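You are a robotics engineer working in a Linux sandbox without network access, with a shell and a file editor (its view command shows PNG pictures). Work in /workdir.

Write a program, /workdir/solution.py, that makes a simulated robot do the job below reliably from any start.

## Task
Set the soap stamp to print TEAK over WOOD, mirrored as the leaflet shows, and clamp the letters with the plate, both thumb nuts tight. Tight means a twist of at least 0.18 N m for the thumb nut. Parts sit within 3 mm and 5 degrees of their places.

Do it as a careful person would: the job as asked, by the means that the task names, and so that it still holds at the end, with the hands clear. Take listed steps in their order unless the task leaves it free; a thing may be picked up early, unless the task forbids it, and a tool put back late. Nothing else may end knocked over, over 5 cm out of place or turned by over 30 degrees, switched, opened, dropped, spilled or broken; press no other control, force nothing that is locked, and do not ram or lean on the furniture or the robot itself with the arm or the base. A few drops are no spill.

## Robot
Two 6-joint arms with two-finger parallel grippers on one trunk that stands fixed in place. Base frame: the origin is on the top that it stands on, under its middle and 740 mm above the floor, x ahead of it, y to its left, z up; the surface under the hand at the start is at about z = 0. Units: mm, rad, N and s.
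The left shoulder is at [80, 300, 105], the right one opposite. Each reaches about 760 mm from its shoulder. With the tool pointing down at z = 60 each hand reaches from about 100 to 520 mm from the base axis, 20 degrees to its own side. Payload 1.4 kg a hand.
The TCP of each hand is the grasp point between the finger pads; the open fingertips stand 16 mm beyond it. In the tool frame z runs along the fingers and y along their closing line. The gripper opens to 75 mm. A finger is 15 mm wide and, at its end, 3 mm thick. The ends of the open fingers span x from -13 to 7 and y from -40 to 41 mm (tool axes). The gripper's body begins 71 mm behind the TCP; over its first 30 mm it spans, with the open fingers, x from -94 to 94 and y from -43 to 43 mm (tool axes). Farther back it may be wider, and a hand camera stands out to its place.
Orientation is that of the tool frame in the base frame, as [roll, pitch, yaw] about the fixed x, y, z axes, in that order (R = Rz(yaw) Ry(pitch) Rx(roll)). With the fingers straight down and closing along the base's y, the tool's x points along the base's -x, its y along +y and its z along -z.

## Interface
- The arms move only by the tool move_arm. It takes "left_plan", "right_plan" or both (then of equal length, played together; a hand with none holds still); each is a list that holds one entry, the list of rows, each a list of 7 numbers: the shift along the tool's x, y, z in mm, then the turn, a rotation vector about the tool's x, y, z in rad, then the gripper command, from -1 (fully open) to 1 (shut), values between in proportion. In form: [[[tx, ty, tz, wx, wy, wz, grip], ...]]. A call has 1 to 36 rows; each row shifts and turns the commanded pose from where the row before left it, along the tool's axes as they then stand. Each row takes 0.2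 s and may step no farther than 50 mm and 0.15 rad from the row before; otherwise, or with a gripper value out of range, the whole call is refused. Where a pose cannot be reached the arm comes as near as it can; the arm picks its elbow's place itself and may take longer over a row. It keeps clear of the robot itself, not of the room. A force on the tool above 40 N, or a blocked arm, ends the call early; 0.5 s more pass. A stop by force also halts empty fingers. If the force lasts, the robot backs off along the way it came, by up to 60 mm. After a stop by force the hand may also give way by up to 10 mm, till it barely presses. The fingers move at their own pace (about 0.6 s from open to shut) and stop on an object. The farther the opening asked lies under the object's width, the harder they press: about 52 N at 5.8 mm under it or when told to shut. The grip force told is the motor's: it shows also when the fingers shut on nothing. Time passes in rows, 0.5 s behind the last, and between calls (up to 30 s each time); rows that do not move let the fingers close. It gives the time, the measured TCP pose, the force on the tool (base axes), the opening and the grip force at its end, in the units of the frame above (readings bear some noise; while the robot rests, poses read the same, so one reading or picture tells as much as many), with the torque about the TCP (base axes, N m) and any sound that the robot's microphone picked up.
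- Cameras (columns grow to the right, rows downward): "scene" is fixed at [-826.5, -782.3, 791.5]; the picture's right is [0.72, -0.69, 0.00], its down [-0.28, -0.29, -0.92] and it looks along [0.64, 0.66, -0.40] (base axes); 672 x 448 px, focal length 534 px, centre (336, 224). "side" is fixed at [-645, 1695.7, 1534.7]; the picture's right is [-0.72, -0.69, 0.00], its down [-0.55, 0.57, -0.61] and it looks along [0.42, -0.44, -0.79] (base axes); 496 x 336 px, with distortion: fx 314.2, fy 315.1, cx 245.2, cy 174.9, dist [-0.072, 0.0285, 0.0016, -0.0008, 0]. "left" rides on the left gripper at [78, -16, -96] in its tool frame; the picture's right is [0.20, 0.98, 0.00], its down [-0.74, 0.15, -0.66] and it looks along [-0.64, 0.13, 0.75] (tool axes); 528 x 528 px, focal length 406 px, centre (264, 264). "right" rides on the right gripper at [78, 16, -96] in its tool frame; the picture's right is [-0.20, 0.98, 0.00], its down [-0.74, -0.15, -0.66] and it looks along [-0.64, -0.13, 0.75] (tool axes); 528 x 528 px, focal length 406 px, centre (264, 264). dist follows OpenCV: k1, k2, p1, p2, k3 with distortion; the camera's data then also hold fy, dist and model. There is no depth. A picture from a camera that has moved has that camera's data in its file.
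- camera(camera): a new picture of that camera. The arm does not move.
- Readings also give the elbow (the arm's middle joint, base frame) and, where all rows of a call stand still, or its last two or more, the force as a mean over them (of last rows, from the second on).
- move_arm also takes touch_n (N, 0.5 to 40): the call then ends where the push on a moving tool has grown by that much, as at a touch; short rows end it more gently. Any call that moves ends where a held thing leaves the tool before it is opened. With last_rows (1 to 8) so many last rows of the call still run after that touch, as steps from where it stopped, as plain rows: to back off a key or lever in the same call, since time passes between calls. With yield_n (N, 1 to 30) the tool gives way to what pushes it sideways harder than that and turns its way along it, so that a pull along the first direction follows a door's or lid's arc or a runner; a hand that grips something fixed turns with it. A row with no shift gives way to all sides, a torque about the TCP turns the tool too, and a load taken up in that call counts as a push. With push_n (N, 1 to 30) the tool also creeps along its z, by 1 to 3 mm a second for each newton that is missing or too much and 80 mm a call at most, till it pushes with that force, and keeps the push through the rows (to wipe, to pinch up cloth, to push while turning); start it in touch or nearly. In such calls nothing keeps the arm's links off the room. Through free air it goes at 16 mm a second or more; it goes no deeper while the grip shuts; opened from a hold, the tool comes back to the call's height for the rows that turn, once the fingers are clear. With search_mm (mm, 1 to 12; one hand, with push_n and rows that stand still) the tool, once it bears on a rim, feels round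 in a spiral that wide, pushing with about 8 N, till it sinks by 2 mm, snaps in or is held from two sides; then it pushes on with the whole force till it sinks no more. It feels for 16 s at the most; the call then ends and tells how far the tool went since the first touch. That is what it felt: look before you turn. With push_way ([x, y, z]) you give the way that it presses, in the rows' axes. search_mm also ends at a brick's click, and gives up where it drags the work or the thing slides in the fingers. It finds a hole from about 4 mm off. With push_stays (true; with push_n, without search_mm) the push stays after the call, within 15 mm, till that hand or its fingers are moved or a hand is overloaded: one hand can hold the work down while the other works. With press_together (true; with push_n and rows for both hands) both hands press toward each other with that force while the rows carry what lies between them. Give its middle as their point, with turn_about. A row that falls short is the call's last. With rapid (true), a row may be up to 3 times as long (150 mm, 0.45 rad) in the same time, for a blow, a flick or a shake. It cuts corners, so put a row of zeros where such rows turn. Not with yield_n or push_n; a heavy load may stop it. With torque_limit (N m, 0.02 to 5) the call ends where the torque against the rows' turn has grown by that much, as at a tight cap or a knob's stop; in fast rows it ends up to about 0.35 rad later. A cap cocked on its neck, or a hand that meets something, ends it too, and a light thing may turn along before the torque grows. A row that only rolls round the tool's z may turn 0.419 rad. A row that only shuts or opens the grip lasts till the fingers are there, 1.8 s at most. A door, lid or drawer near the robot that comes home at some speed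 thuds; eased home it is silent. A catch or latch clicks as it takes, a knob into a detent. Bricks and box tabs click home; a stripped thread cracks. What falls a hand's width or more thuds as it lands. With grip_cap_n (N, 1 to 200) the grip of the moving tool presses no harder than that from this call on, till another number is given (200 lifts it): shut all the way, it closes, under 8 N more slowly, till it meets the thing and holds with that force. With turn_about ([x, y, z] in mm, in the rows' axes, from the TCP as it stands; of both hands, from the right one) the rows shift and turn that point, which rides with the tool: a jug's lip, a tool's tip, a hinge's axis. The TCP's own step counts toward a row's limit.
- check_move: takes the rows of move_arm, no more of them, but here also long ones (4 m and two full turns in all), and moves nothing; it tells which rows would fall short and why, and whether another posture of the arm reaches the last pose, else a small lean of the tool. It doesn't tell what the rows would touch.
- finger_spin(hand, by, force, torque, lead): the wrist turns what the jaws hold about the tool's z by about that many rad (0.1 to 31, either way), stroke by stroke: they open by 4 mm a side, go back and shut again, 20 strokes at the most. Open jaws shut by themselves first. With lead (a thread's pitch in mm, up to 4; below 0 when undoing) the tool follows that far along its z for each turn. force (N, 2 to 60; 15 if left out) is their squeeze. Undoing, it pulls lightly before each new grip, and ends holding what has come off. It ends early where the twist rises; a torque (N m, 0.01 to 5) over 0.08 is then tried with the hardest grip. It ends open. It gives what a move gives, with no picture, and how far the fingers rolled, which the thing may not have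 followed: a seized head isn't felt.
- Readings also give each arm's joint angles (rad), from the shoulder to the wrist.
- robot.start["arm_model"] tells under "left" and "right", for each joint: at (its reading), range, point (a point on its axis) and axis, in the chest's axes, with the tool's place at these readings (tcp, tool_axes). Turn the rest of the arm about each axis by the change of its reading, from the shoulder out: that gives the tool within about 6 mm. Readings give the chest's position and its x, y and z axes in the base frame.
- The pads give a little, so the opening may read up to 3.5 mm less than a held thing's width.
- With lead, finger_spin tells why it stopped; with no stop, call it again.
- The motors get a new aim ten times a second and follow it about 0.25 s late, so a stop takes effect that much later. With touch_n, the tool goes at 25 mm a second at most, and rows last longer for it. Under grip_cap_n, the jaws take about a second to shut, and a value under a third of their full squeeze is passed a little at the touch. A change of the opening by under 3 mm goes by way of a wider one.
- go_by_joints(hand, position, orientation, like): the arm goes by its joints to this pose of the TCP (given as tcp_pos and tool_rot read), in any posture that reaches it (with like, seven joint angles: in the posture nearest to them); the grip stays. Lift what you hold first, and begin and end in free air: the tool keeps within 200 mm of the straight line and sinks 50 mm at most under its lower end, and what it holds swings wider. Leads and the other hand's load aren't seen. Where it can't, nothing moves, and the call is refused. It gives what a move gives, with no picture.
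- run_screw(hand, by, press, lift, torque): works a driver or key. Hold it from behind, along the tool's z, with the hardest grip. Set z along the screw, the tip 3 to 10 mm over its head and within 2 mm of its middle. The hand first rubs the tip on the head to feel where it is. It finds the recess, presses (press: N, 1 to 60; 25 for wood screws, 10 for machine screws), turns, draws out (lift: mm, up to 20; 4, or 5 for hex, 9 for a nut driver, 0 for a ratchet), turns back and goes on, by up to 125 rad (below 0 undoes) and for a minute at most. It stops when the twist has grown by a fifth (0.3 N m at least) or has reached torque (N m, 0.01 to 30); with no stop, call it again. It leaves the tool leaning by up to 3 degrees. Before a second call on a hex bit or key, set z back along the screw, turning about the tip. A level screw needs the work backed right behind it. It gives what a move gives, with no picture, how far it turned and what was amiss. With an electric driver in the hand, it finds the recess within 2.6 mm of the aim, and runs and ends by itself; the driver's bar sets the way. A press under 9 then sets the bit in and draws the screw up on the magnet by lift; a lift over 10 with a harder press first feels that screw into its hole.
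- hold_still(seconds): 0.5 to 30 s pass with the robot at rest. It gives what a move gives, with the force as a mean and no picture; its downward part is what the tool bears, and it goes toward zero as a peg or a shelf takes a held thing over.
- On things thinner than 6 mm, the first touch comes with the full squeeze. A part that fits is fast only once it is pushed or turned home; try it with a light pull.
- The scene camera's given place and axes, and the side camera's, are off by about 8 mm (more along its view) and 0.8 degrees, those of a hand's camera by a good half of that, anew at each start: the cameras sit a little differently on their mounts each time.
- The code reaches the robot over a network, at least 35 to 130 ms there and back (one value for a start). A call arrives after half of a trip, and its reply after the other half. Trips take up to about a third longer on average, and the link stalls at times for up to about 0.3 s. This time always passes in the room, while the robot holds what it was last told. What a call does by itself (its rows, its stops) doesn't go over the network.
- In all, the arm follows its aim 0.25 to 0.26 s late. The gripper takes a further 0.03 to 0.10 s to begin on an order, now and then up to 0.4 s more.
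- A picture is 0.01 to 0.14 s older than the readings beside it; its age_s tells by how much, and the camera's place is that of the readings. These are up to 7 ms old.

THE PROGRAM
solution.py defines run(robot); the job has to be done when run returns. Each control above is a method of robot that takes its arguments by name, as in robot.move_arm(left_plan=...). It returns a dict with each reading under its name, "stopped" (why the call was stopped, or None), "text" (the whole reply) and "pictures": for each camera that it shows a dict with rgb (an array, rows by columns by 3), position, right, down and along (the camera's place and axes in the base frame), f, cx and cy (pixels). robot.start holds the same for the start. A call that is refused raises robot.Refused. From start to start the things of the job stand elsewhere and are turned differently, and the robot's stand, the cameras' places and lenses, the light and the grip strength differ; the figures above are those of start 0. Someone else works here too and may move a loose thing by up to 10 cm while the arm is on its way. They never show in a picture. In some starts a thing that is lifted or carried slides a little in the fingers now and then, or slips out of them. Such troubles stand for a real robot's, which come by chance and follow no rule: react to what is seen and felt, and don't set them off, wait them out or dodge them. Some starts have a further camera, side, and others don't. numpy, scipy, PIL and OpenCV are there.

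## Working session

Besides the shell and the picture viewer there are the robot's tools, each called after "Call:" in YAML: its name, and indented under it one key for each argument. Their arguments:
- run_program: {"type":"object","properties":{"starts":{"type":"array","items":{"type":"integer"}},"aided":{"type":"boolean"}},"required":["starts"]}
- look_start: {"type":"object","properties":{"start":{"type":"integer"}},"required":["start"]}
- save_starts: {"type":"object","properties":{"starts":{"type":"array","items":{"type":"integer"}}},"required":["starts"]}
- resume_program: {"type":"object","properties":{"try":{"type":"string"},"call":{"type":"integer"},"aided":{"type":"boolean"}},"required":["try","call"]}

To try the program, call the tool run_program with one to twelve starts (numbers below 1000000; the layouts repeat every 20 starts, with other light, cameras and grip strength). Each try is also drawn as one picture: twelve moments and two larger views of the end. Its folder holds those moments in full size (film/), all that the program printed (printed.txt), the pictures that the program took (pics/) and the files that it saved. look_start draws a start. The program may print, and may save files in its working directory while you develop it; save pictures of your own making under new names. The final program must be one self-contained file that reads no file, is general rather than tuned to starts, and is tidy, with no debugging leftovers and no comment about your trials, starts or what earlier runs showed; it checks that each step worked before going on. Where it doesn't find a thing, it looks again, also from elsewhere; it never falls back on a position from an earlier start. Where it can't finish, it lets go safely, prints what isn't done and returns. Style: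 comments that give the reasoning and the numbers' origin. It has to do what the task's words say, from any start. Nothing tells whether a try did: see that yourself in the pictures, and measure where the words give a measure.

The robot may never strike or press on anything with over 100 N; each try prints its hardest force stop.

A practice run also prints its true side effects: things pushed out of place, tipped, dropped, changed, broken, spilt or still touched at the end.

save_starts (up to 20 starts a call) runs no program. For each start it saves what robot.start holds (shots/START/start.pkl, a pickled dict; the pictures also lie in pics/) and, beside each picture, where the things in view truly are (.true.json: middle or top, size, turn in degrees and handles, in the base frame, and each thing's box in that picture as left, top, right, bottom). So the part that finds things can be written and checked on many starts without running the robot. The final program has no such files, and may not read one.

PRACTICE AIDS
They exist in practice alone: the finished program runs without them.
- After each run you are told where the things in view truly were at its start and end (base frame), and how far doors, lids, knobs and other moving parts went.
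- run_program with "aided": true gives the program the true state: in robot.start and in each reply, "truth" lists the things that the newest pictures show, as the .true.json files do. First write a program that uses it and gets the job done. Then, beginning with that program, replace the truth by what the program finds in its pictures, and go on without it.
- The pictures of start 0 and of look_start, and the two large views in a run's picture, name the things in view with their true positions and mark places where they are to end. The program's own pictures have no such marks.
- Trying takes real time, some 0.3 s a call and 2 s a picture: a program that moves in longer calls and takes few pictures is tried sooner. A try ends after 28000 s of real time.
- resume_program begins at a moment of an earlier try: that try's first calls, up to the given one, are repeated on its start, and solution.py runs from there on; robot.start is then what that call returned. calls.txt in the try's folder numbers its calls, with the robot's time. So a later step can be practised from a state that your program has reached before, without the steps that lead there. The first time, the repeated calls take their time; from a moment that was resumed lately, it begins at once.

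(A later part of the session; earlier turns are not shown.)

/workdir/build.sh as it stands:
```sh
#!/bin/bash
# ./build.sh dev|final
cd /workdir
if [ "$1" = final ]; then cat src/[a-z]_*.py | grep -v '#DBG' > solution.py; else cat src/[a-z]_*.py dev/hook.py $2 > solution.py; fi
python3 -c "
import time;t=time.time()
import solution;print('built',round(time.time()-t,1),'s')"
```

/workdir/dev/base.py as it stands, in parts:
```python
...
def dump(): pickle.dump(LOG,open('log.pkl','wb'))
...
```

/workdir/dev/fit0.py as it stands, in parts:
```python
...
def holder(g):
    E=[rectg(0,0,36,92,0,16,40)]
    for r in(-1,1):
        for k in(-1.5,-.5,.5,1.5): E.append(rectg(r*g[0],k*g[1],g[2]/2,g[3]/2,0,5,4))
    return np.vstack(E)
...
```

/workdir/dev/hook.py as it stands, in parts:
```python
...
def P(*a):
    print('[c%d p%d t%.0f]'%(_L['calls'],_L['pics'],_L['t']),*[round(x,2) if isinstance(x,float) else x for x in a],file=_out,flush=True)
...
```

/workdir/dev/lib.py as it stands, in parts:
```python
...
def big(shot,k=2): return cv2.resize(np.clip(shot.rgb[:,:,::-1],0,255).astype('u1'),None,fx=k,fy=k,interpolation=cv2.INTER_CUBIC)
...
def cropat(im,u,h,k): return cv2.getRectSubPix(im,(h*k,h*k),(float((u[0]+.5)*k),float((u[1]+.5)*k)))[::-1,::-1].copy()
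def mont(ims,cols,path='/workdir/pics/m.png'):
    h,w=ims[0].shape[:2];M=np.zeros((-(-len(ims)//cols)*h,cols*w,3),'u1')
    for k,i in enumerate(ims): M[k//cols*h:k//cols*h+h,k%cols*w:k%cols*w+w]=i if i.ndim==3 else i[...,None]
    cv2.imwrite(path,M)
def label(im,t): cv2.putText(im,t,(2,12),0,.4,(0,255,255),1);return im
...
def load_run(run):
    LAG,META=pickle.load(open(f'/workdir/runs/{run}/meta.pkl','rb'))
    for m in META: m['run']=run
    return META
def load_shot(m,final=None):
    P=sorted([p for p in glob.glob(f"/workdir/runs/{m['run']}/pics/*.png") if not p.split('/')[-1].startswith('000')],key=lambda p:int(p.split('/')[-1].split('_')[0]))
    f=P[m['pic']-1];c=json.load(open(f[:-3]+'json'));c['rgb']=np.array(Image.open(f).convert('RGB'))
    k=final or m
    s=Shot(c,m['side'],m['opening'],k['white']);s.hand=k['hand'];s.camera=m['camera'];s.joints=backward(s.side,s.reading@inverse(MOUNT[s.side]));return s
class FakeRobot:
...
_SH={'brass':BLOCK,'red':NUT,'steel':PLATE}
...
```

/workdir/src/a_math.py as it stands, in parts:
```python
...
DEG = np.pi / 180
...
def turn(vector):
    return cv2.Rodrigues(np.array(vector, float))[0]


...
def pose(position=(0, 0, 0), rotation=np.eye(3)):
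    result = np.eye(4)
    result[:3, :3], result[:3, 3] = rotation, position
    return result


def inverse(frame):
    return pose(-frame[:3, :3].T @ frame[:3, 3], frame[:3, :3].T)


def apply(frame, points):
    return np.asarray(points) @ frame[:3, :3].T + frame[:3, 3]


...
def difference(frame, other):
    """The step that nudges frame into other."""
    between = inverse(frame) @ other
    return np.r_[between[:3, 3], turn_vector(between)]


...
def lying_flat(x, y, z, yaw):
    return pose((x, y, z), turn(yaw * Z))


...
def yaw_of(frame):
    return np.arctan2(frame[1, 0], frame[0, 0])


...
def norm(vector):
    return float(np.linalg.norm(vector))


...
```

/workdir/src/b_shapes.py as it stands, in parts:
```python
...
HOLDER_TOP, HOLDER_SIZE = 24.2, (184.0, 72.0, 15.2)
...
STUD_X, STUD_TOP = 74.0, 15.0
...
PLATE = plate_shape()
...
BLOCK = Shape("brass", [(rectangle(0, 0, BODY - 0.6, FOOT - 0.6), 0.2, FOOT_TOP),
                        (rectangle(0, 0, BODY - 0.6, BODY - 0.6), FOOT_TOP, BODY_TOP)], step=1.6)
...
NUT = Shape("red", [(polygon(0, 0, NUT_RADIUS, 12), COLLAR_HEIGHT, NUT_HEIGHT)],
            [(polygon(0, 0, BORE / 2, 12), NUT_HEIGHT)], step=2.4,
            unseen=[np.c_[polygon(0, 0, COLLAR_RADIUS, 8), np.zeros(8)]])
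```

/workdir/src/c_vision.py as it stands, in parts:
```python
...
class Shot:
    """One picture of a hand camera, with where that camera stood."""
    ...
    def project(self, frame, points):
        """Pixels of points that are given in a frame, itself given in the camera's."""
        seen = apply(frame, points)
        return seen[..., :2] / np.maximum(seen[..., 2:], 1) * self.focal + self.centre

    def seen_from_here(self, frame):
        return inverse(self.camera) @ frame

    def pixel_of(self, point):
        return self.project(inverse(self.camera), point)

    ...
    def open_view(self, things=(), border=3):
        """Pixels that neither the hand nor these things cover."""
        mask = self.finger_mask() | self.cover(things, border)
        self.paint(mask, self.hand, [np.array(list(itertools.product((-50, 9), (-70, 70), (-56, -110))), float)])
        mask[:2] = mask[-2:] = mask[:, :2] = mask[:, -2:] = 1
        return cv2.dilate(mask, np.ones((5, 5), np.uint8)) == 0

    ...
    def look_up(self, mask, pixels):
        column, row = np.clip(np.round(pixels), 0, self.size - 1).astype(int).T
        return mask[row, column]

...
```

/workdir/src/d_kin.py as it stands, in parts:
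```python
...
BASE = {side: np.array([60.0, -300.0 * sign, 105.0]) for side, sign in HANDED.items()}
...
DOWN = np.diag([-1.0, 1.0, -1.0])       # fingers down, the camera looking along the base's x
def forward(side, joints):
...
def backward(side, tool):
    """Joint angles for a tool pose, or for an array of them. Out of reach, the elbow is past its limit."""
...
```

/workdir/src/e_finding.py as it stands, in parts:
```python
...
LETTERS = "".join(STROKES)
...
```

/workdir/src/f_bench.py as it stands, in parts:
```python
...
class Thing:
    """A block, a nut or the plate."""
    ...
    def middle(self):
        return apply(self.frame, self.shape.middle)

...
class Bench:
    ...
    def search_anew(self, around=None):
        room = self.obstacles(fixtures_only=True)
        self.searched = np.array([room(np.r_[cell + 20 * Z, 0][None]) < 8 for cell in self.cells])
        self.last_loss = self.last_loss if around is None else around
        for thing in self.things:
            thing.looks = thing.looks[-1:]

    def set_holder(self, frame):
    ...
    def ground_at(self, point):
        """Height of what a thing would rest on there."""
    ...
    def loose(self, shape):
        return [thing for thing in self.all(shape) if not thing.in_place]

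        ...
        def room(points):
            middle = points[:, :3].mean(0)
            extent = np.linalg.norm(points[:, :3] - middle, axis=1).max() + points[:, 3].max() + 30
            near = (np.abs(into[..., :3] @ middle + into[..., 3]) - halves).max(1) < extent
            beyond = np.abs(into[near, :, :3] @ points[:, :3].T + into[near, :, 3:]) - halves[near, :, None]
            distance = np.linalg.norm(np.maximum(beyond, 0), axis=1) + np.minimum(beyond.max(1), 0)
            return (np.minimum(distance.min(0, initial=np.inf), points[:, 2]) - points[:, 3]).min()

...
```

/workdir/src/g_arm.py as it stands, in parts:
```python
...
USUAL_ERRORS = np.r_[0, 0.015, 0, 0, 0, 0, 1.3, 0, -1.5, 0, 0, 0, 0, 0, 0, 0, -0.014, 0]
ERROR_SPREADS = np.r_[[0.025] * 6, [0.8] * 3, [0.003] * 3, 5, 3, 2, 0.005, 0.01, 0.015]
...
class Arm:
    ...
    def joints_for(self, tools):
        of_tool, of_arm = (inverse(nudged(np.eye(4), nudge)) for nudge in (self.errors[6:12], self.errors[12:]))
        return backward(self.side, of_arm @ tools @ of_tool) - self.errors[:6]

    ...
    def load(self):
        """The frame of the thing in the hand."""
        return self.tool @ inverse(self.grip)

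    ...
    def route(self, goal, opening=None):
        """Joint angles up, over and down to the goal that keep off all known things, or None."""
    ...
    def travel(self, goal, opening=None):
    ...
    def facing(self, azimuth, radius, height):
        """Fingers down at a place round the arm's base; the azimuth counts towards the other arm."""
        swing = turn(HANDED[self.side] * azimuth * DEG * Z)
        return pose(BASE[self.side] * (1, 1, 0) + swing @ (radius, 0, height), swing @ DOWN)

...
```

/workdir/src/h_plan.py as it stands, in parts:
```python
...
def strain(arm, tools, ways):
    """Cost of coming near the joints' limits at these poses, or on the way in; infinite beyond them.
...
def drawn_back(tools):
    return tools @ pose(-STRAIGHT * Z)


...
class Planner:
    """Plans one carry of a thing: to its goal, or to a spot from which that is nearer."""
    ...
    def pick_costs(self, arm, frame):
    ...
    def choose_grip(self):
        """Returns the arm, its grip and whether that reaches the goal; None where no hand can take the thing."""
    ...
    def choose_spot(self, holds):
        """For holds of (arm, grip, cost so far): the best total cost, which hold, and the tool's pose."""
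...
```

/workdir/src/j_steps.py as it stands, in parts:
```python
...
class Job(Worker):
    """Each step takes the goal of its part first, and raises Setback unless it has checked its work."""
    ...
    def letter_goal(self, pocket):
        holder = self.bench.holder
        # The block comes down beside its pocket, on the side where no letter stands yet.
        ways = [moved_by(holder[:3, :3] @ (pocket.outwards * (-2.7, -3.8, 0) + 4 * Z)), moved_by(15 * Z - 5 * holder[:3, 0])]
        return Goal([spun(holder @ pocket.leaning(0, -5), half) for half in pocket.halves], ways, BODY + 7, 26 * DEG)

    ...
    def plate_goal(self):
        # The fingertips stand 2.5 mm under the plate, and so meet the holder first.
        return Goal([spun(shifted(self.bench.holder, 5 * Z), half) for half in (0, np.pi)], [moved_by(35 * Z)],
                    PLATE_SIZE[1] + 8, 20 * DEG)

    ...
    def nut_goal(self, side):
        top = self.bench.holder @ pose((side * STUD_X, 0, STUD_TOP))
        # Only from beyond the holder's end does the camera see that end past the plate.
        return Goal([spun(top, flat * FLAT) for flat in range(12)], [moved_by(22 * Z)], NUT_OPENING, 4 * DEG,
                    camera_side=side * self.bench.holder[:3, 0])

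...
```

```bash
cd /workdir; cat > dev/w3.py <<'E'
def dbg(*a):pass
exec(open('/workdir/dev/lib.py').read())
run=sys.argv[1];M=load_run(run);pt=np.array([float(x) for x in sys.argv[2].split(',')]);ims=[]
for m in M:
    s=load_shot(m,[k for k in M if k['side']==m['side']][-1]) if norm(m['camera'][:3,3]-pt)<330 else None
    if s is None: continue
    u=s.pixel_of(pt)
    if (u<15).any() or (u>513).any() or not s.look_up(s.open_view(),u[None])[0]: continue
    s.rgb=255*(np.clip(s.rgb,0,255)/255)**.7
    im=big(s,2);d=norm(s.camera[:3,3]-pt)
    for c,f,l,ip in M[min(m['pic'],len(M)-1)]['things']:
        if norm(f[:3,3]-pt)<35:
            for p in s.project(s.seen_from_here(f),_SH[c].corners): cv2.circle(im,tuple(((p+.5)*2).astype(int)),1,(255,0,255),-1)
    ims.append(label(cropat(im,u,100,2),f"p{m['pic']} {m['side'][0]} {d:.0f}"))
mont(ims[:32],8);print(len(ims))
E
python3 dev/w3.py 017_start20 163,3,8
```

```text
20
```

View /workdir/pics/m.png

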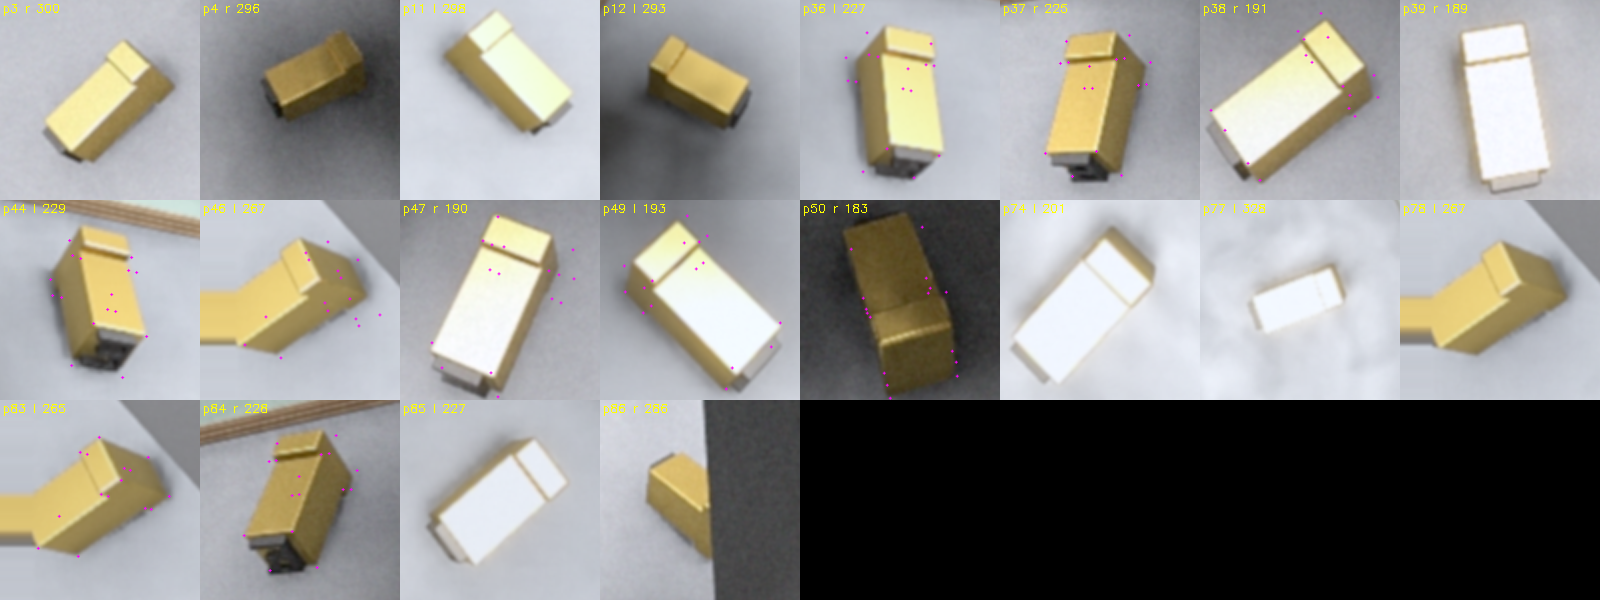

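```bash
cd /workdir; python3 - <<'E'
def dbg(*a):pass
exec(open('/workdir/dev/lib.py').read())
t=json.load(open('/workdir/shots/0/pics/000_scene.true.json'))
for x in (t if isinstance(t,list) else t['things']):
    if 'e block' in x['name'] or 'leaflet' in x['name']: print(x)
M=load_run('017_start20');pt=np.array([163,3,8.])
for p in (11,38,39,47,49,74,77,85):
    m=M[p-1];s=load_shot(m,[k for k in M if k['side']==m['side']][-1]);u=s.pixel_of(pt).astype(int)
    c=s.raw[u[1]-45:u[1]+45,u[0]-45:u[0]+45].reshape(-1,3);print(p,s.raw[u[1],u[0]],np.median(c,0),np.percentile(c.min(1),[50,70,90,99]),s.raw.max((0,1)),m['white'])
E
cat dev/s1.py
```

```text
{'name': 'letter e block', 'centre': [165.0, 0.0, 9.0], 'size': [15.0, 20.0, 34.0], 'yaw': -94.0, 'tilt': 97, 'foot_top_z': [-3.0, 21.0], 'box': [390, 301, 402, 313]}
{'name': 'leaflet', 'centre': [632.0, -30.0, 133.0], 'size': [420.0, 193.0, 265.0], 'yaw': -90.0, 'tilt': 0, 'foot_top_z': [0.0, 265.0], 'box': [426, 167, 564, 297]}
11 [124  96  42] [208. 202. 198.] [198. 203. 209. 216.] [255 255 253] [1. 1. 1.]
38 [245 251 221] [143. 143. 140.] [138. 156. 218. 239.] [255 255 255] [47.27 47.4  45.53]
39 [248 253 253] [178. 177. 175.] [174. 184. 248. 252.] [255 255 255] [47.27 47.4  45.53]
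47 [255 255 242] [149. 149. 148.] [146. 160. 238. 249.] [255 255 255] [47.27 47.4  45.53]
49 [255 249 238] [158. 150. 145.] [145. 170. 240. 246.] [255 253 249] [47.19 44.43 41.56]
74 [250 243 238] [225. 216. 211.] [211. 221. 239. 241.] [255 250 246] [47.19 44.43 41.56]
77 [253 245 242] [215. 207. 203.] [203. 210. 224. 243.] [255 254 249] [47.19 44.43 41.56]
85 [237 231 227] [182. 175. 172.] [172. 176. 226. 228.] [250 238 229] [47.19 44.43 41.56]
exec(open('/workdir/dev/lib.py').read())
def dbg(*a): pass
SH={'brass':BLOCK,'red':NUT,'steel':PLATE}
rows=[]
for run in ('010_start5','010_start6','010_start4'):
    M=load_run(run)
    for m in M:
        n=sum(t[3] for t in m['things'])
        if n==0 or m['holder'] is None: continue
        if norm(m['camera'][:3,3]-m['holder'][:3,3])>230: continue
        s=load_shot(m)
        cov=[(s.seen_from_here(t[1]),SH[t[0]]) for t in m['things']]
        load=[(s.hand@inverse(m['grip']),SH[m['held']])] if m['held'] else []
        g=s.seen_from_here(m['holder'])
        fit=fit_shape(s,HOLDER,g,weights(2,2,2,.012,.012,.012),14,s.open_view(cov+load),restarts=6)
        view=s.open_view(load,5);out=''
        for (L,x,y) in SLOTS[:n]:
            r=[]
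            for dz in (0,4,7):
                f=fit.frame@pose((x,y,-7+dz));sc=read_letter(s,f,view);i=LETTERS.index(L);own=sc[i,0];o=sc.copy();o[i,::2 if L=='O' else 4]=0;r+=[own,o.max()]
            if r[0]>0:
                ang=np.degrees(np.arccos(unit(inverse(f)[:3,3]-32*Z)[2]));rows.append([fit.share,fit.matched,ang,*r]);out+=f' {L}{ang:.0f}:{r[0]:.2f}/{r[1]:.2f}|{r[2]:.2f}|{r[4]:.2f}'
        if out: print(run[-1],m['pic'],'%.2f'%fit.share,fit.matched,out)
R=np.array(rows);print(len(R),np.percentile(R,[0,2,10,50,90,98,100],axis=0))
```

```bash
cd /workdir; cat >> dev/lib.py <<'E'
def true_layout(s):
    tr=[]
    for c in ('scene','side','left','right'):
        try: t=json.load(open(f'/workdir/shots/{s}/pics/000_{c}.true.json'))
        except FileNotFoundError: continue
        for x in (t if isinstance(t,list) else t['things']):
            if not any(y['name']==x['name'] and y['centre']==x['centre'] for y in tr): tr.append(x)
    return tr
def true_job(s,seed=None,flip=0):
    tr=true_layout(s);j=Job(FakeRobot());h=[t for t in tr if t['name']=='type holder'][0]
    j.bench.set_holder(lying_flat(*h['centre'][:2],HOLDER_TOP,h['yaw']*DEG));rng=np.random.default_rng(seed)
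    for a in j.arms:
        if seed is not None: a.errors=USUAL_ERRORS+ERROR_SPREADS*rng.normal(size=18)*np.r_[[.8]*6,[.5]*12]
        a.open_shot=Shot(j.robot.start['pictures'][a.side],a.side,75,np.ones(3))
    for t in tr:
        n=t['name'];sh=BLOCK if 'block' in n else NUT if 'nut' in n else PLATE if 'plate' in n else None
        if sh is None: continue
        R=turn(t['yaw']*DEG*Z)@turn((1-2*flip)*t['tilt']*DEG*(Y if t['tilt']==90 else X))
        f=pose(np.array(t['centre'])-R@sh.middle,R)
        low=apply(f,sh.corners)[:,2].min();f[2,3]+=(t['foot_top_z'][0] if t['tilt']<5 else max(t['foot_top_z'][0],j.bench.ground_at(f[:3,3]) if sh is BLOCK else 0))-low
        th=Thing(sh,f);th.worth=.004
        if sh is BLOCK: th.votes[LETTERS.index(n[7].upper()),0]=3
        j.bench.things.append(th)
    j.bench.search_anew();return j
E
cat > dev/p1.py <<'E'
def dbg(*a):pass
exec(open('/workdir/dev/lib.py').read())
def sim(s,seed,flip):
    j=true_job(s,seed,flip);b=j.bench;out=[]
    for a in j.arms: a.reading=a.aim=forward(a.side,a.joints_for(a.facing(-40,170,160)))
    def carry(t,goal,final,name):
        txt=name+('' if t.upright else '~')+':'
        for k in range(5):
            pl=Planner(j.arms,b,t,goal);p=pl.choose_grip()
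            if p is None: txt+='NONE(%d,%d)'%tuple(t.middle[:2]);break
            a,g,d=p;txt+=a.side[0]
            if a.route(drawn_back(t.frame@g),pl.grips.opening) is None: txt+='!way'
            if d: break
            c=pl.choose_spot([(a,g,0.)])
            if c is None: txt+='NOSPOT';break
            t.frame=c[2]@inverse(g)
            if t.frame[2,2]>.9: t.frame=lying_flat(*t.frame[:2,3],b.ground_at(t.middle),yaw_of(t.frame))
        else: txt+='LOOP'
        t.frame=b.holder@final;t.in_place=True;out.append(txt)
    for p in j.pockets:
        ts=[t for t in b.loose(BLOCK) if t.letter==p.letter]
        if ts: carry(ts[0],j.letter_goal(p),p.seat,p.letter)
        else: out.append(p.letter+'?')
    carry(b.loose(PLATE)[0],j.plate_goal(),pose(Z),'P')
    for side in(-1,1):
        if b.loose(NUT): carry(b.loose(NUT)[0],j.nut_goal(side),pose((side*STUD_X,0,6)),'n')
    return ' '.join(out)
seed=int(sys.argv[1])
for s in ([int(x) for x in sys.argv[2].split(',')] if len(sys.argv)>2 else range(20)):
    t=time.time();print(s,sim(s,seed*100+s,seed%2),'%.0fs'%(time.time()-t),flush=True)
E
export OMP_NUM_THREADS=1; (python3 dev/p1.py 1 > /tmp/a1 2>&1 & python3 dev/p1.py 2 > /tmp/a2 2>&1; wait); cat /tmp/a1; echo; grep -E "NONE|NOSPOT|LOOP|way|Error" /tmp/a2
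```

```text
0 T:r E~:rrl A:rl K:l W:r O:r O:l D? P:r n:l n:r 4s
1 T:rl E:l A:l K:l W:l O:NONE(611,-193) O:l D:rl P:l n:l n:r 4s
2 T:r E~:lllllLOOP A:r K:ll W:l O:r O:r D:r P:r n:l n:r 7s
3 T:r E:l A:r K:l W:l O:r O~:rrl D:r P:r n:rl n:r 5s
4 T:rl E:l A:rl K:l W:l O:l O:r D:r P:l n:l n:l 3s
5 T:r E:l A:rl K:l W:l O:r O:r D:r P:r n:l n:r 2s
6 T:r E:l A:l K:l W:r O:r O:l D:r P:r n:l n:r 1s
7 T:r E:l A:r K:r W:l O:r O:l D:rl P:l n:l n:r 3s
8 T:l E:ll A:rl K:r W:NONE(654,206) O:r O:l D:r P:r n:l n~:rr 4s
9 T? E:l A:rl K:ll W:l O:lr O? D:r P:r n:l n:r 4s
10 T:r E? A:r K:l W:r O:rr O:lr D:r P:r n:r 3s
11 T:rl E:l A:rl K:l W? O:r O:ll D:l P:l n:l n:l 4s
12 T:rl E:l A:l K? W:l O:l O:l D:l P:l n:l n:l 2s
13 T:r E:ll A:r K:l W:l O:r O:l D:r P:r n:l n:r 2s
14 T:r E:r A:r K:ll W:l O~:rrr O:l D:rl P:r n:l n:r 7s
15 T:r E:ll A:r K:l W:ll O:r O:l D:r P:r n:l n~:lr 4s
16 T:r E:r A:r K:l W~:lr O:r O:l D:r P:r n:l n:r 4s
17 T:rl E? A:l K:l W:l O:r O:l D:rl P:l n:l n:r 3s
18 T~:rrrrrLOOP E:l A:l K:l W:l O:r O:l D:r P:l n:l n:r 5s
19 T:r E:ll A:l K:l W~:lrl O:r O:l D:l P:l n:l n:r 5s

1 T:rl E:l A:l K:l W:l O:NONE(611,-193) O:l D:rl P:l n:l n:r 3s
3 T:r E:l A:r K:l W:l O:r O~:rllllLOOP D:r P:r n:r n:r 8s
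8 T:l E:ll A:rl K:r W:NONE(654,206) O:r O:l D:r P:r n:l n~:rr 3s
18 T~:rrrrrLOOP E:l A:l K:l W:l O:r O:l D:r P:l n:l n:r 5s
19 T:r E:ll A:l K:l W~:NONE(549,269) O:r O:l D:l P:l n:l n:r 2s
```

```bash
cd /workdir; python3 - <<'E'
def dbg(*a):pass
exec(open('/workdir/dev/lib.py').read())
for s in range(20):
    tr=true_layout(s);h=[t for t in tr if t['name']=='type holder'][0];H=lying_flat(*h['centre'][:2],0,h['yaw']*DEG)
    for t in tr:
        if 'block' in t['name'] or 'nut' in t['name']:
            q=apply(inverse(H),t['centre']);r=min(norm((np.array(t['centre'])-b)[:2]) for b in BASE.values())
            if t['tilt']>3 or q[1]>115 or r>480 or r<200 or abs(q[0])<110 and abs(q[1])<150:
                nb=sorted(norm(np.subtract(t['centre'],o['centre'])[:2]) for o in tr if o is not t and('block' in o['name'] or 'nut' in o['name']))[0]
                print(s,t['name'][6:9],t['centre'],'yaw',t['yaw'],'tilt',t['tilt'],'holder',q[:2].round(),'r %.0f nb %.0f'%(r,nb))
E
```

```text
0  e  [165.0, 0.0, 9.0] yaw -94.0 tilt 97 holder [ -30. -232.] r 318 nb 156
0  k  [336.0, -57.0, 26.0] yaw -48.0 tilt 0 holder [ 27. -61.] r 368 nb 145
1  o  [611.0, -193.0, 17.0] yaw 101.0 tilt 0 holder [263. 214.] r 561 nb 112
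2  t  [461.0, -146.0, 26.0] yaw 44.0 tilt 0 holder [66. 64.] r 430 nb 209
2  e  [558.0, 252.0, 8.0] yaw -179.0 tilt 90 holder [-332.  161.] r 500 nb 98
3  a  [502.0, 5.0, 26.0] yaw -171.0 tilt 0 holder [-35. 105.] r 531 nb 192
3  o  [230.0, -214.0, 26.0] yaw -59.0 tilt 0 holder [ 184. -167.] r 191 nb 64
3  o  [181.0, 47.0, 9.0] yaw -100.0 tilt 97 holder [ -77. -216.] r 280 nb 50
3 nut [205.0, -155.0, 10.0] yaw 39.0 tilt 13 holder [ 125. -192.] r 205 nb 64
4  o  [459.0, 29.0, 26.0] yaw -93.0 tilt 0 holder [41. 62.] r 482 nb 54
4  o  [493.0, -13.0, 26.0] yaw 37.0 tilt 0 holder [83. 96.] r 519 nb 54
4 nut [470.0, 162.0, 17.0] yaw -9.0 tilt 0 holder [-92.  73.] r 433 nb 129
5  e  [199.0, 218.0, 26.0] yaw -5.0 tilt 0 holder [-248. -148.] r 161 nb 131
5  k  [448.0, 45.0, 26.0] yaw -60.0 tilt 0 holder [-75. 101.] r 464 nb 71
5 nut [422.0, -21.0, 17.0] yaw 123.0 tilt 0 holder [-9. 75.] r 457 nb 71
6  t  [474.0, -37.0, 26.0] yaw -168.0 tilt 0 holder [ 7. 77.] r 490 nb 96
6  d  [477.0, -133.0, 26.0] yaw 126.0 tilt 0 holder [103.  80.] r 449 nb 96
7  k  [448.0, -10.0, 26.0] yaw -155.0 tilt 0 holder [ 30. 101.] r 484 nb 131
7 nut [216.0, 237.0, 17.0] yaw -59.0 tilt 0 holder [-217. -131.] r 168 nb 90
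8  k  [459.0, -34.0, 26.0] yaw -125.0 tilt 0 holder [ 4. 62.] r 480 nb 185
8  w  [654.0, 206.0, 17.0] yaw 108.0 tilt 0 holder [-236.  257.] r 601 nb 178
8 nut [206.0, -169.0, 11.0] yaw 112.0 tilt 40 holder [ 139. -191.] r 196 nb 70
9  k  [174.0, 148.0, 26.0] yaw 103.0 tilt 0 holder [-178. -173.] r 190 nb 136
9  o  [532.0, 221.0, 17.0] yaw 154.0 tilt 0 holder [-251.  185.] r 479 nb 134
9  d  [418.0, -45.0, 26.0] yaw 57.0 tilt 0 holder [15. 71.] r 440 nb 157
9 nut [256.0, -329.0, 17.0] yaw 63.0 tilt 0 holder [299. -91.] r 198 nb 148
10  o  [555.0, -310.0, 26.0] yaw -96.0 tilt 0 holder [232. -74.] r 495 nb 114
10  o  [405.0, 219.0, 17.0] yaw -89.0 tilt 0 holder [-248.  194.] r 354 nb 142
10  d  [476.0, 13.0, 26.0] yaw 80.0 tilt 0 holder [-52.  99.] r 505 nb 173
10  n  [677.0, -250.0, 26.0] yaw -45.0 tilt 0 holder [276.  55.] r 619 nb 136
11  k  [506.0, 0.0, 26.0] yaw -94.0 tilt 0 holder [ 70. 109.] r 538 nb 167
11  o  [633.0, 323.0, 17.0] yaw -61.0 tilt 0 holder [-253.  236.] r 573 nb 180
12  e  [150.0, 152.0, 17.0] yaw 122.0 tilt 0 holder [ -32. -197.] r 173 nb 239
12  w  [427.0, 125.0, 26.0] yaw -71.0 tilt 0 holder [-5. 80.] r 407 nb 44
12  o  [457.0, 34.0, 26.0] yaw 150.0 tilt 0 holder [ 86. 110.] r 478 nb 96
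12  d  [447.0, 164.0, 26.0] yaw 9.0 tilt 0 holder [-44. 100.] r 410 nb 44
13  t  [204.0, -167.0, 17.0] yaw -160.0 tilt 0 holder [ 137. -193.] r 196 nb 137
14  t  [139.0, -132.0, 17.0] yaw 24.0 tilt 0 holder [  52. -258.] r 186 nb 50
14  o  [180.0, -161.0, 9.0] yaw 63.0 tilt 97 holder [  81. -217.] r 184 nb 50
14  o  [516.0, 175.0, 26.0] yaw 12.0 tilt 0 holder [-255.  119.] r 473 nb 50
15  t  [491.0, -86.0, 26.0] yaw -127.0 tilt 0 holder [56. 94.] r 481 nb 154
15  k  [529.0, 307.0, 17.0] yaw -24.0 tilt 0 holder [-337.  132.] r 469 nb 97
15  w  [459.0, 65.0, 26.0] yaw 103.0 tilt 0 holder [-95.  62.] r 463 nb 125
15 nut [209.0, -18.0, 12.0] yaw 24.0 tilt 51 holder [ -12. -188.] r 319 nb 200
16  a  [493.0, -167.0, 26.0] yaw 92.0 tilt 0 holder [87. 96.] r 453 nb 148
16  k  [479.0, -20.0, 26.0] yaw -58.0 tilt 0 holder [-60.  82.] r 504 nb 148
16  w  [192.0, 62.0, 8.0] yaw -24.0 tilt 90 holder [-142. -205.] r 272 nb 183
16 nut [239.0, -266.0, 17.0] yaw 46.0 tilt 0 holder [ 186. -158.] r 182 nb 90
18  t  [195.0, -145.0, 8.0] yaw 162.0 tilt 90 holder [ 215. -202.] r 206 nb 77
18  k  [242.0, 257.0, 26.0] yaw 84.0 tilt 0 holder [-187. -155.] r 187 nb 170
18  d  [531.0, -183.0, 17.0] yaw 163.0 tilt 0 holder [253. 134.] r 485 nb 82
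19  w  [549.0, 269.0, 9.0] yaw 58.0 tilt 97 holder [-249.  152.] r 490 nb 83
```

```bash
cd /workdir; cat > dev/p2.py <<'E'
def dbg(*a):pass
exec(open('/workdir/dev/lib.py').read())
s=int(sys.argv[1]);j=true_job(s,100+s,int(sys.argv[2]));b=j.bench
t=[t for t in b.loose(BLOCK) if not t.upright][0];goal=j.letter_goal([p for p in j.pockets if p.letter==t.letter][0])
for k in range(4):
    pl=Planner(j.arms,b,t,goal);print('at',t.middle,'axis',t.frame[:3,2],'ground',b.ground_at(t.middle))
    for a in j.arms:
        c=pl.pick_costs(a,t.frame);tools=t.frame@pl.grips.poses
        st=strain(a,tools,[drawn_back])
        for i in range(0,len(c),5):
            if abs(pl.grips.pitch[i])<60*DEG and tools[i,2,2]<-.6 and np.isfinite(st[i:i+5]).any():
                print('  ',a.side,round(pl.grips.pitch[i]/DEG),c[i:i+5],[round(pl.room(np.c_[apply(T,pl.points[:,:3]),pl.points[:,3]]),1) for T in tools[i:i+5]])
    a,g,d=pl.choose_grip();c=pl.choose_spot([(a,g,0.)]);t.frame=c[2]@inverse(g);print(a.side,g[:3,2],c[0])
E
python3 dev/p2.py 18 1
```

```text
at [ 195.  -145.     7.2] axis [ 0.95 -0.31  0.  ] ground 0.0
   right -44 [inf inf inf inf inf] [np.float64(-10.6), np.float64(-12.4), np.float64(-9.4), np.float64(-9.9), np.float64(-11.9)]
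   right -50 [inf inf inf inf inf] [np.float64(-5.9), np.float64(-6.5), np.float64(-8.0), np.float64(-4.6), np.float64(-8.8)]
   right -56 [inf inf inf inf inf] [np.float64(-7.3), np.float64(-7.3), np.float64(-7.3), np.float64(-7.3), np.float64(-8.4)]
right [-0.94  0.   -0.34] 24.179007846401685
at [473.35 -15.75  16.2 ] axis [ 0.21 -0.98  0.  ] ground 9.0
   right 44 [inf inf inf inf inf] [np.float64(-11.9), np.float64(-11.9), np.float64(-11.9), np.float64(-12.0), np.float64(-11.9)]
   right 50 [inf inf inf inf inf] [np.float64(-9.2), np.float64(-10.5), np.float64(-7.9), np.float64(-11.4), np.float64(-6.9)]
   right 56 [inf inf inf inf inf] [np.float64(-3.5), np.float64(-4.7), np.float64(-2.2), np.float64(-6.4), np.float64(-1.1)]
   right -44 [inf inf inf inf inf] [np.float64(-13.3), np.float64(-12.1), np.float64(-13.9), np.float64(-11.0), np.float64(-13.9)]
   right -50 [inf inf inf inf inf] [np.float64(-7.9), np.float64(-6.7), np.float64(-9.2), np.float64(-5.6), np.float64(-10.3)]
   right -56 [inf inf inf inf inf] [np.float64(-3.2), np.float64(-3.2), np.float64(-3.6), np.float64(-2.7), np.float64(-5.5)]
right [-0.94  0.   -0.34] 24.179007846401685
at [473.35 -15.75  16.2 ] axis [ 0.21 -0.98  0.  ] ground 9.0
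   right 44 [inf inf inf inf inf] [np.float64(-11.9), np.float64(-11.9), np.float64(-11.9), np.float64(-12.0), np.float64(-11.9)]
   right 50 [inf inf inf inf inf] [np.float64(-9.2), np.float64(-10.5), np.float64(-7.9), np.float64(-11.4), np.float64(-6.9)]
   right 56 [inf inf inf inf inf] [np.float64(-3.5), np.float64(-4.7), np.float64(-2.2), np.float64(-6.4), np.float64(-1.1)]
   right -44 [inf inf inf inf inf] [np.float64(-13.3), np.float64(-12.1), np.float64(-13.9), np.float64(-11.0), np.float64(-13.9)]
   right -50 [inf inf inf inf inf] [np.float64(-7.9), np.float64(-6.7), np.float64(-9.2), np.float64(-5.6), np.float64(-10.3)]
   right -56 [inf inf inf inf inf] [np.float64(-3.2), np.float64(-3.2), np.float64(-3.6), np.float64(-2.7), np.float64(-5.5)]
right [-0.94  0.   -0.34] 24.179007846401685
at [473.35 -15.75  16.2 ] axis [ 0.21 -0.98  0.  ] ground 9.0
   right 44 [inf inf inf inf inf] [np.float64(-11.9), np.float64(-11.9), np.float64(-11.9), np.float64(-12.0), np.float64(-11.9)]
   right 50 [inf inf inf inf inf] [np.float64(-9.2), np.float64(-10.5), np.float64(-7.9), np.float64(-11.4), np.float64(-6.9)]
   right 56 [inf inf inf inf inf] [np.float64(-3.5), np.float64(-4.7), np.float64(-2.2), np.float64(-6.4), np.float64(-1.1)]
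   right -44 [inf inf inf inf inf] [np.float64(-13.3), np.float64(-12.1), np.float64(-13.9), np.float64(-11.0), np.float64(-13.9)]
   right -50 [inf inf inf inf inf] [np.float64(-7.9), np.float64(-6.7), np.float64(-9.2), np.float64(-5.6), np.float64(-10.3)]
   right -56 [inf inf inf inf inf] [np.float64(-3.2), np.float64(-3.2), np.float64(-3.6), np.float64(-2.7), np.float64(-5.5)]
right [-0.94  0.   -0.34] 24.179007846401685
```

```bash
cd /workdir; python3 dev/w3.py 017_start29 101,-53,17; cut -c1-200 runs/017_start29/log.txt | sed -n 11,50p | grep -v "^.\{0,20\}     "; for s in 20:250 29:56 31:401; do python3 - <<E
def dbg(*a):pass
exec(open('/workdir/dev/lib.py').read())
s,c="$s".split(':');LAG,_=pickle.load(open(f'/workdir/runs/017_start{s}/meta.pkl','rb'))
for l in LAG:
    if abs(l[0]-int(c))<=2: print(s,l[0],l[1],l[2][:3,3].round(),(backward(l[1],l[2])/DEG).round(),'z',l[2][:3,2],'x',l[2][:3,0],l[3][:3].round())
E
done
```

```text
11
[c53 p26 t98] calib rms 0.98 [332.63 -33.23] -90.91 [-0.9  1.1 -0.2  5.  -1.1 -0.4  2.9 -2.6 -5.4 -0.3 -0.9 -0.2] [ 1.4  0.1  0.3  1.   1.2  1.7 -2.9  2.6 -1.   0.2 -0.1  0.2]
[c53 p26 t98]   steel None 0.00 w0.0 [218. -31.  22.] yaw -91 tilt 0 | true  pl d=[-0.  -0.  -0.5] yaw -90.0 tilt 0
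[c53 p26 t98]   brass N 5.13 w5.0 [ 384. -311.   25.] yaw 90 tilt 0 | true  n  d=[ 0.4 -1.9 -1.2] yaw -90.0 tilt 0
[c53 p26 t98]   red None 0.00 w4.1 [ 236. -332.   18.] yaw 2 tilt 2 | true nut d=[-0.4 -1.3  1.1] yaw 63.0 tilt 0
[c53 p26 t98]   brass D 1.69 w5.1 [404. -50.  25.] yaw 55 tilt 1 | true  d  d=[ 0.3 -0.4 -1.4] yaw 57.0 tilt 0
[c53 p26 t98]   brass O 0.77 w4.1 [ 226. -252.   25.] yaw 70 tilt 0 | true  o  d=[-0.6 -2.2 -1.1] yaw -110.0 tilt 0
[c53 p26 t98]   brass A 3.40 w3.7 [ 158. -122.   24.] yaw 15 tilt 0 | true  a  d=[ 0.6 -0.9 -2.5] yaw 17.0 tilt 0
[c53 p26 t98]   brass T 1.52 w3.8 [ 153. -248.   24.] yaw 57 tilt 1 | true  t  d=[ 1.  -1.2 -2.4] yaw 60.0 tilt 0
[c53 p26 t98]   brass L 2.16 w3.2 [389. 186.  24.] yaw -90 tilt 1 | true  l  d=[-1.6  0.1 -1.7] yaw -90.0 tilt 0
[c53 p26 t98]   brass W 2.63 w4.1 [287. 201.  25.] yaw 180 tilt 0 | true  w  d=[-0.6  0.7 -1.4] yaw -178.0 tilt 0
[c53 p26 t98]   brass I 2.42 w4.0 [326. 243.  26.] yaw 88 tilt 0 | true  i  d=[-0.9  1.  -0.5] yaw 90.0 tilt 0
[c53 p26 t98]   brass O 0.02 w2.2 [520. 216.  15.] yaw -23 tilt 0 | true  o  d=[-1.2  1.2 -2.2] yaw 154.0 tilt 0
[c53 p26 t98]   red None 0.00 w2.8 [394. 108.  16.] yaw 2 tilt 0 | true nut d=[-0.6  0.  -0.6] yaw -115.0 tilt 0
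[c53 p26 t98]   brass K 1.25 w3.7 [163. 148.  23.] yaw 101 tilt 0 | true  k  d=[ 0.9  0.2 -3. ] yaw 103.0 tilt 0
[c53 p26 t98] STATE survey at call 53
[c53 p26 t98] PLAN brass T 1.52 w3.8 [ 153. -248.   24.] yaw 57 tilt 1 | true  t  d=[ 1.  -1.2 -2.4] yaw 60.0 tilt 0
[c55 p27 t114]   take T 2.42 w5.1 [-1.53  0.12  3.38] [0.67 0.12 1.84] | true  t  d=[ 0.3 -2.5  1. ] yaw 60.0 tilt 0
[c56 p27 t115] move_arm stop: None | right hand out of reach, approached as far as the arm can: row 3 (row 3: the arm would meet the robot's body; short by 10.0 mm and 0.017 rad)
[c56 p27 t115]   LAG right [ 4.71 -2.19 24.7 ] [0.14 0.63 1.9 ] [-0.3 -1.1  0.2]
[c56 p27 t115] SETBACK the arm does not get there
[c56 p27 t115] PLAN brass T 2.42 w5.1 [ 152. -249.   27.] yaw 59 tilt 1 | true  t  d=[ 0.3 -2.5  1. ] yaw 60.0 tilt 0
[c58 p28 t117]   take T 3.45 w5.9 [ 0.83 -0.06  0.18] [ 0.31 -1.08 -0.57] | true  t  d=[ 0.7 -2.1  1.2] yaw 60.0 tilt 0
[c60 p29 t119]   take T 4.13 w6.2 [ 1.58  0.97 -1.61] [-0.45 -0.86 -1.05] | true  t  d=[-0.  -0.8 -0.6] yaw 60.0 tilt 0
[c62 p29 t122]   grip w 14.1 miss [-0.04  2.06  2.65] [-0.34  0.18  1.41] f [-0.8  0.2 -0.2]
[c64 p30 t123]   fit hold 0.85 44 [1.19 0.26 0.67] [-1.15  0.01  0.58]
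[c65 p30 t131]   LAG right [-5.25  5.59  1.44] [-0.41 -0.17 -1.62] [1.6 1.3 0.1]
[c66 p31 t131]   fit hold 0.98 40 [-0.46 -0.63  0.41] [-0.64  0.35  0.61]
[c66 p31 t131]   fit holder 0.96 217 [ 0.12 -0.58  0.73] [-0.22  0.15  0.25]
[c70 p31 t143]   LAG right [-0.13  2.33  8.68] [-0.53 -0.68 -0.36] [ 0.2  0.5 16. ]
[c73 p31 t156]   LAG right [0.17 0.83 8.88] [-0.73 -1.08 -0.47] [ 0.6  1.  14.9]
[c77 p32 t163]   fit hold 0.86 37 [ 0.09 -0.2   0.36] [0.24 0.51 0.36]
[c77 p32 t163]   fit holder 0.91 182 [ 0.24 -1.22 -0.12] [-0.3   0.01  0.27]
20 248 left [401. 333. 105.] [-11.  21.  84.  74.  90.  51.] z [ 0.01  0.01 -1.  ] x [-0.47 -0.88 -0.01] [-1. -1.  0.]
20 250 left [117. 354. 102.] [-42. -51. 138.  78.  91.   4.] z [ 0.19  0.2  -0.96] x [-0.66 -0.7  -0.28] [-12.  -7.  -6.]
20 251 left [160. 338. 101.] [ 13. -19. 132.  80. 111.  -0.] z [-0.13  0.39 -0.91] x [-0.95  0.22  0.23] [36.  9.  4.]
20 252 left [100. 369.  94.] [-90. -33. 137.  80.  72. -14.] z [ 0.31 -0.06 -0.95] x [-0.23 -0.97 -0.01] [  7. -33.  -5.]
29 54 right [ 185. -243.  112.] [  33.  -37.  132.   84.   84. -114.] z [-0.04  0.11 -0.99] x [ 0.85 -0.52 -0.09] [-1. -2. -1.]
29 56 right [ 179. -240.   68.] [  35.  -38.  142.   75.   83. -115.] z [-0.05  0.11 -0.99] x [ 0.86 -0.5  -0.1 ] [  3.  -2. -25.]
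29 57 right [ 181. -242.   85.] [  34.  -38.  138.   79.   83. -116.] z [-0.05  0.11 -0.99] x [ 0.86 -0.5  -0.1 ] [-0.  1.  0.]
31 400 right [ 192. -411.  158.] [-39. -12. 108.  84.  91.   1.] z [-0.01 -0.01 -1.  ] x [-0.77  0.64 -0.  ] [-0. -0.  1.]
31 401 left [126. 376.  93.] [-77. -33. 137.  75.  73.  -2.] z [ 0.29 -0.05 -0.96] x [-0.25 -0.97 -0.03] [-3. -3. -7.]
31 403 left [183. 395. 124.] [-75. -42. 137.  72.  70.  65.] z [ 0.38  0.11 -0.92] x [ 0.7  -0.68  0.21] [ 1. -2. -4.]
```

View /workdir/pics/m.png

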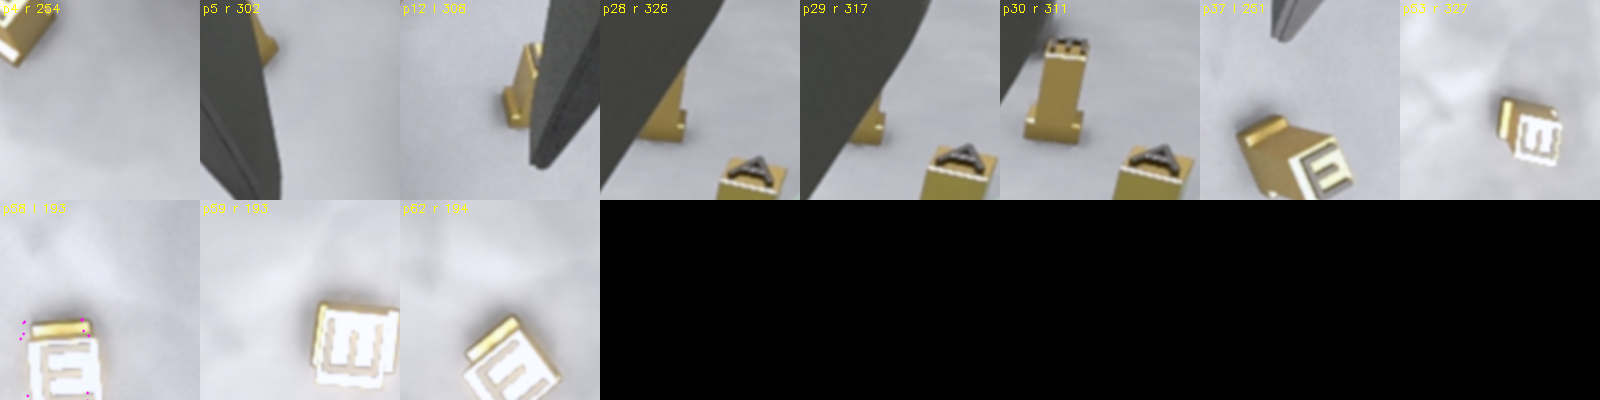

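```bash
cd /workdir; cat > dev/x8.py <<'E'
import re
def _run(robot):
    j=Job(robot);a=j.arms[0];o=j.arms[1]
    for x in j.arms: x.errors=np.zeros(18)
    o.travel(o.facing(-40,170,160));a.travel(a.facing(0,260,160))
    res=[]
    def chk(poses,show=False):
        rows=[];here=a.aim
        for T in poses: rows.append([float(v) for v in difference(here,T)]+[-1.]);here=T
        t=robot.r.check_move(right_plan=[rows])['text']
        if show: P(t)
        return t
    def ori(az,r,z,roll,tilt,lean):
        S=turn(az*DEG*Z);return pose(BASE['right']*(1,1,0)+S@(r,0,z),S@turn(-tilt*DEG*Y)@turn(lean*DEG*X)@turn(roll*DEG*Z)@DOWN)
    n=0
    for z in(30,60,100,150):
      for roll in(-110,-60,0,60,110):
        for tilt,lean in((0,0),(20,0),(40,0),(-15,0),(0,30),(0,-30)):
            ps=[ori(0,260,160,roll/2,0,0),ori(0,260,z+40,roll,tilt,lean)]+[ori(0,r,z,roll,tilt,lean) for r in range(260,39,-10)]
            res.append(('r',z,roll,tilt,lean,ps,chk(ps,n<3)));n+=1
    for r in(150,200,250,300,350,420):
      for z in(30,100):
        for roll in(-90,0,90):
            ps=[ori(0,260,160,roll/2,0,0),ori(0,r,z,roll,0,0)]+[ori(az,r,z,roll,0,0) for az in[20,40]+list(range(50,120,3))]
            res.append(('az',r,z,roll,0,ps,chk(ps)))
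    pickle.dump(res,open('res.pkl','wb'))
E
./build.sh dev dev/x8.py
```

```text
built 0.6 s
```

Call:
run_program:
  starts: [5]

```text
start 5: the program ran to its end; ended at 17 s after 158 calls; force stops 0; side effects: none; picture: runs/018_start5/film.png
truly, at the start (base frame, mm): letter t block middle [252.0, -217.0, 26.0], turned 147.0 degrees; letter e block middle [199.0, 218.0, 26.0], turned -5.0 degrees; letter a block middle [460.0, -260.0, 26.0], turned 25.0 degrees; letter k block middle [448.0, 45.0, 26.0], turned -60.0 degrees; letter w block middle [311.0, 286.0, 26.0], turned 45.0 degrees; letter o block middle [369.0, -251.0, 26.0], turned 122.0 degrees; letter o block middle [175.0, 51.0, 26.0], turned -61.0 degrees; letter d block middle [319.0, -356.0, 26.0], turned 161.0 degrees; keeper plate middle [232.0, -30.0, 22.0], turned -90.0 degrees; thumb nut middle [172.0, -96.0, 17.0], turned 96.0 degrees; thumb nut middle [422.0, -21.0, 17.0], turned 123.0 degrees; letter n block middle [402.0, -305.0, 26.0], turned -90.0 degrees; letter i block middle [337.0, 245.0, 26.0], turned 90.0 degrees; letter l block middle [402.0, 190.0, 26.0], turned -90.0 degrees; type holder middle [347.0, -30.0, 24.0], turned -90.0 degrees; stamp board middle [317.0, -30.0, 10.0], turned -90.0 degrees
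truly, at the end (base frame, mm): letter t block middle [252.0, -217.0, 26.0], turned 147.0 degrees; letter e block middle [199.0, 218.0, 26.0], turned -5.0 degrees; letter a block middle [460.0, -260.0, 26.0], turned 25.0 degrees; letter k block middle [448.0, 45.0, 26.0], turned -60.0 degrees; letter w block middle [311.0, 286.0, 26.0], turned 45.0 degrees; letter o block middle [369.0, -251.0, 26.0], turned 122.0 degrees; letter o block middle [175.0, 51.0, 26.0], turned -61.0 degrees; letter d block middle [319.0, -356.0, 26.0], turned 161.0 degrees; keeper plate middle [232.0, -30.0, 22.0], turned -90.0 degrees; thumb nut middle [172.0, -96.0, 17.0], turned 96.0 degrees; thumb nut middle [422.0, -21.0, 17.0], turned 123.0 degrees; letter n block middle [402.0, -305.0, 26.0], turned -90.0 degrees; letter i block middle [337.0, 245.0, 26.0], turned 90.0 degrees; type holder middle [347.0, -30.0, 24.0], turned -90.0 degrees; stamp board middle [317.0, -30.0, 10.0], turned -90.0 degrees; letter l block middle [402.0, 190.0, 26.0], turned -90.0 degrees
```

```bash
cd /workdir; head -c 900 runs/018_start5/log.txt; echo; python3 - <<'E'
def dbg(*a):pass
exec(open('/workdir/dev/lib.py').read())
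import re
R=pickle.load(open('/workdir/runs/018_start5/res.pkl','rb'))
print(R[-3][-1][:700])
E
```

```text
[c2 p0 t6] right hand would fall short: row 16, 17, 18, 19, 20, 21, 22, 23, 24, 25 (row 16: the arm would meet the robot's body; short by 12.0 mm and 0.0 rad; no clear posture reaches the last pose from here)
[c2 p0 t6] right hand would fall short: row 15, 16, 17, 18, 19, 20, 21, 22, 23, 24, 25 (row 15: the arm would meet the robot's body; short by 9.0 mm and 0.0 rad; no clear posture reaches the last pose from here)
[c2 p0 t6] right hand would fall short: row 10, 11, 12, 13, 14, 15, 16, 17, 18, 19, 20, 21, 22, 23, 24, 25 (row 10: the arm would meet the robot's body; short by 4.0 mm and 0.0 rad; no clear posture reaches the last pose from here)
[c2 p0 t6] END real 53 cpu 1

right hand would fall short: row 27, 28 (row 27: the arm would meet the robot's body; short by 19.0 mm and 0.052 rad; no clear posture reaches the last pose from here; it does with the tool turned by [-0.262, 0.454, 0.0] rad about the base axes)
```

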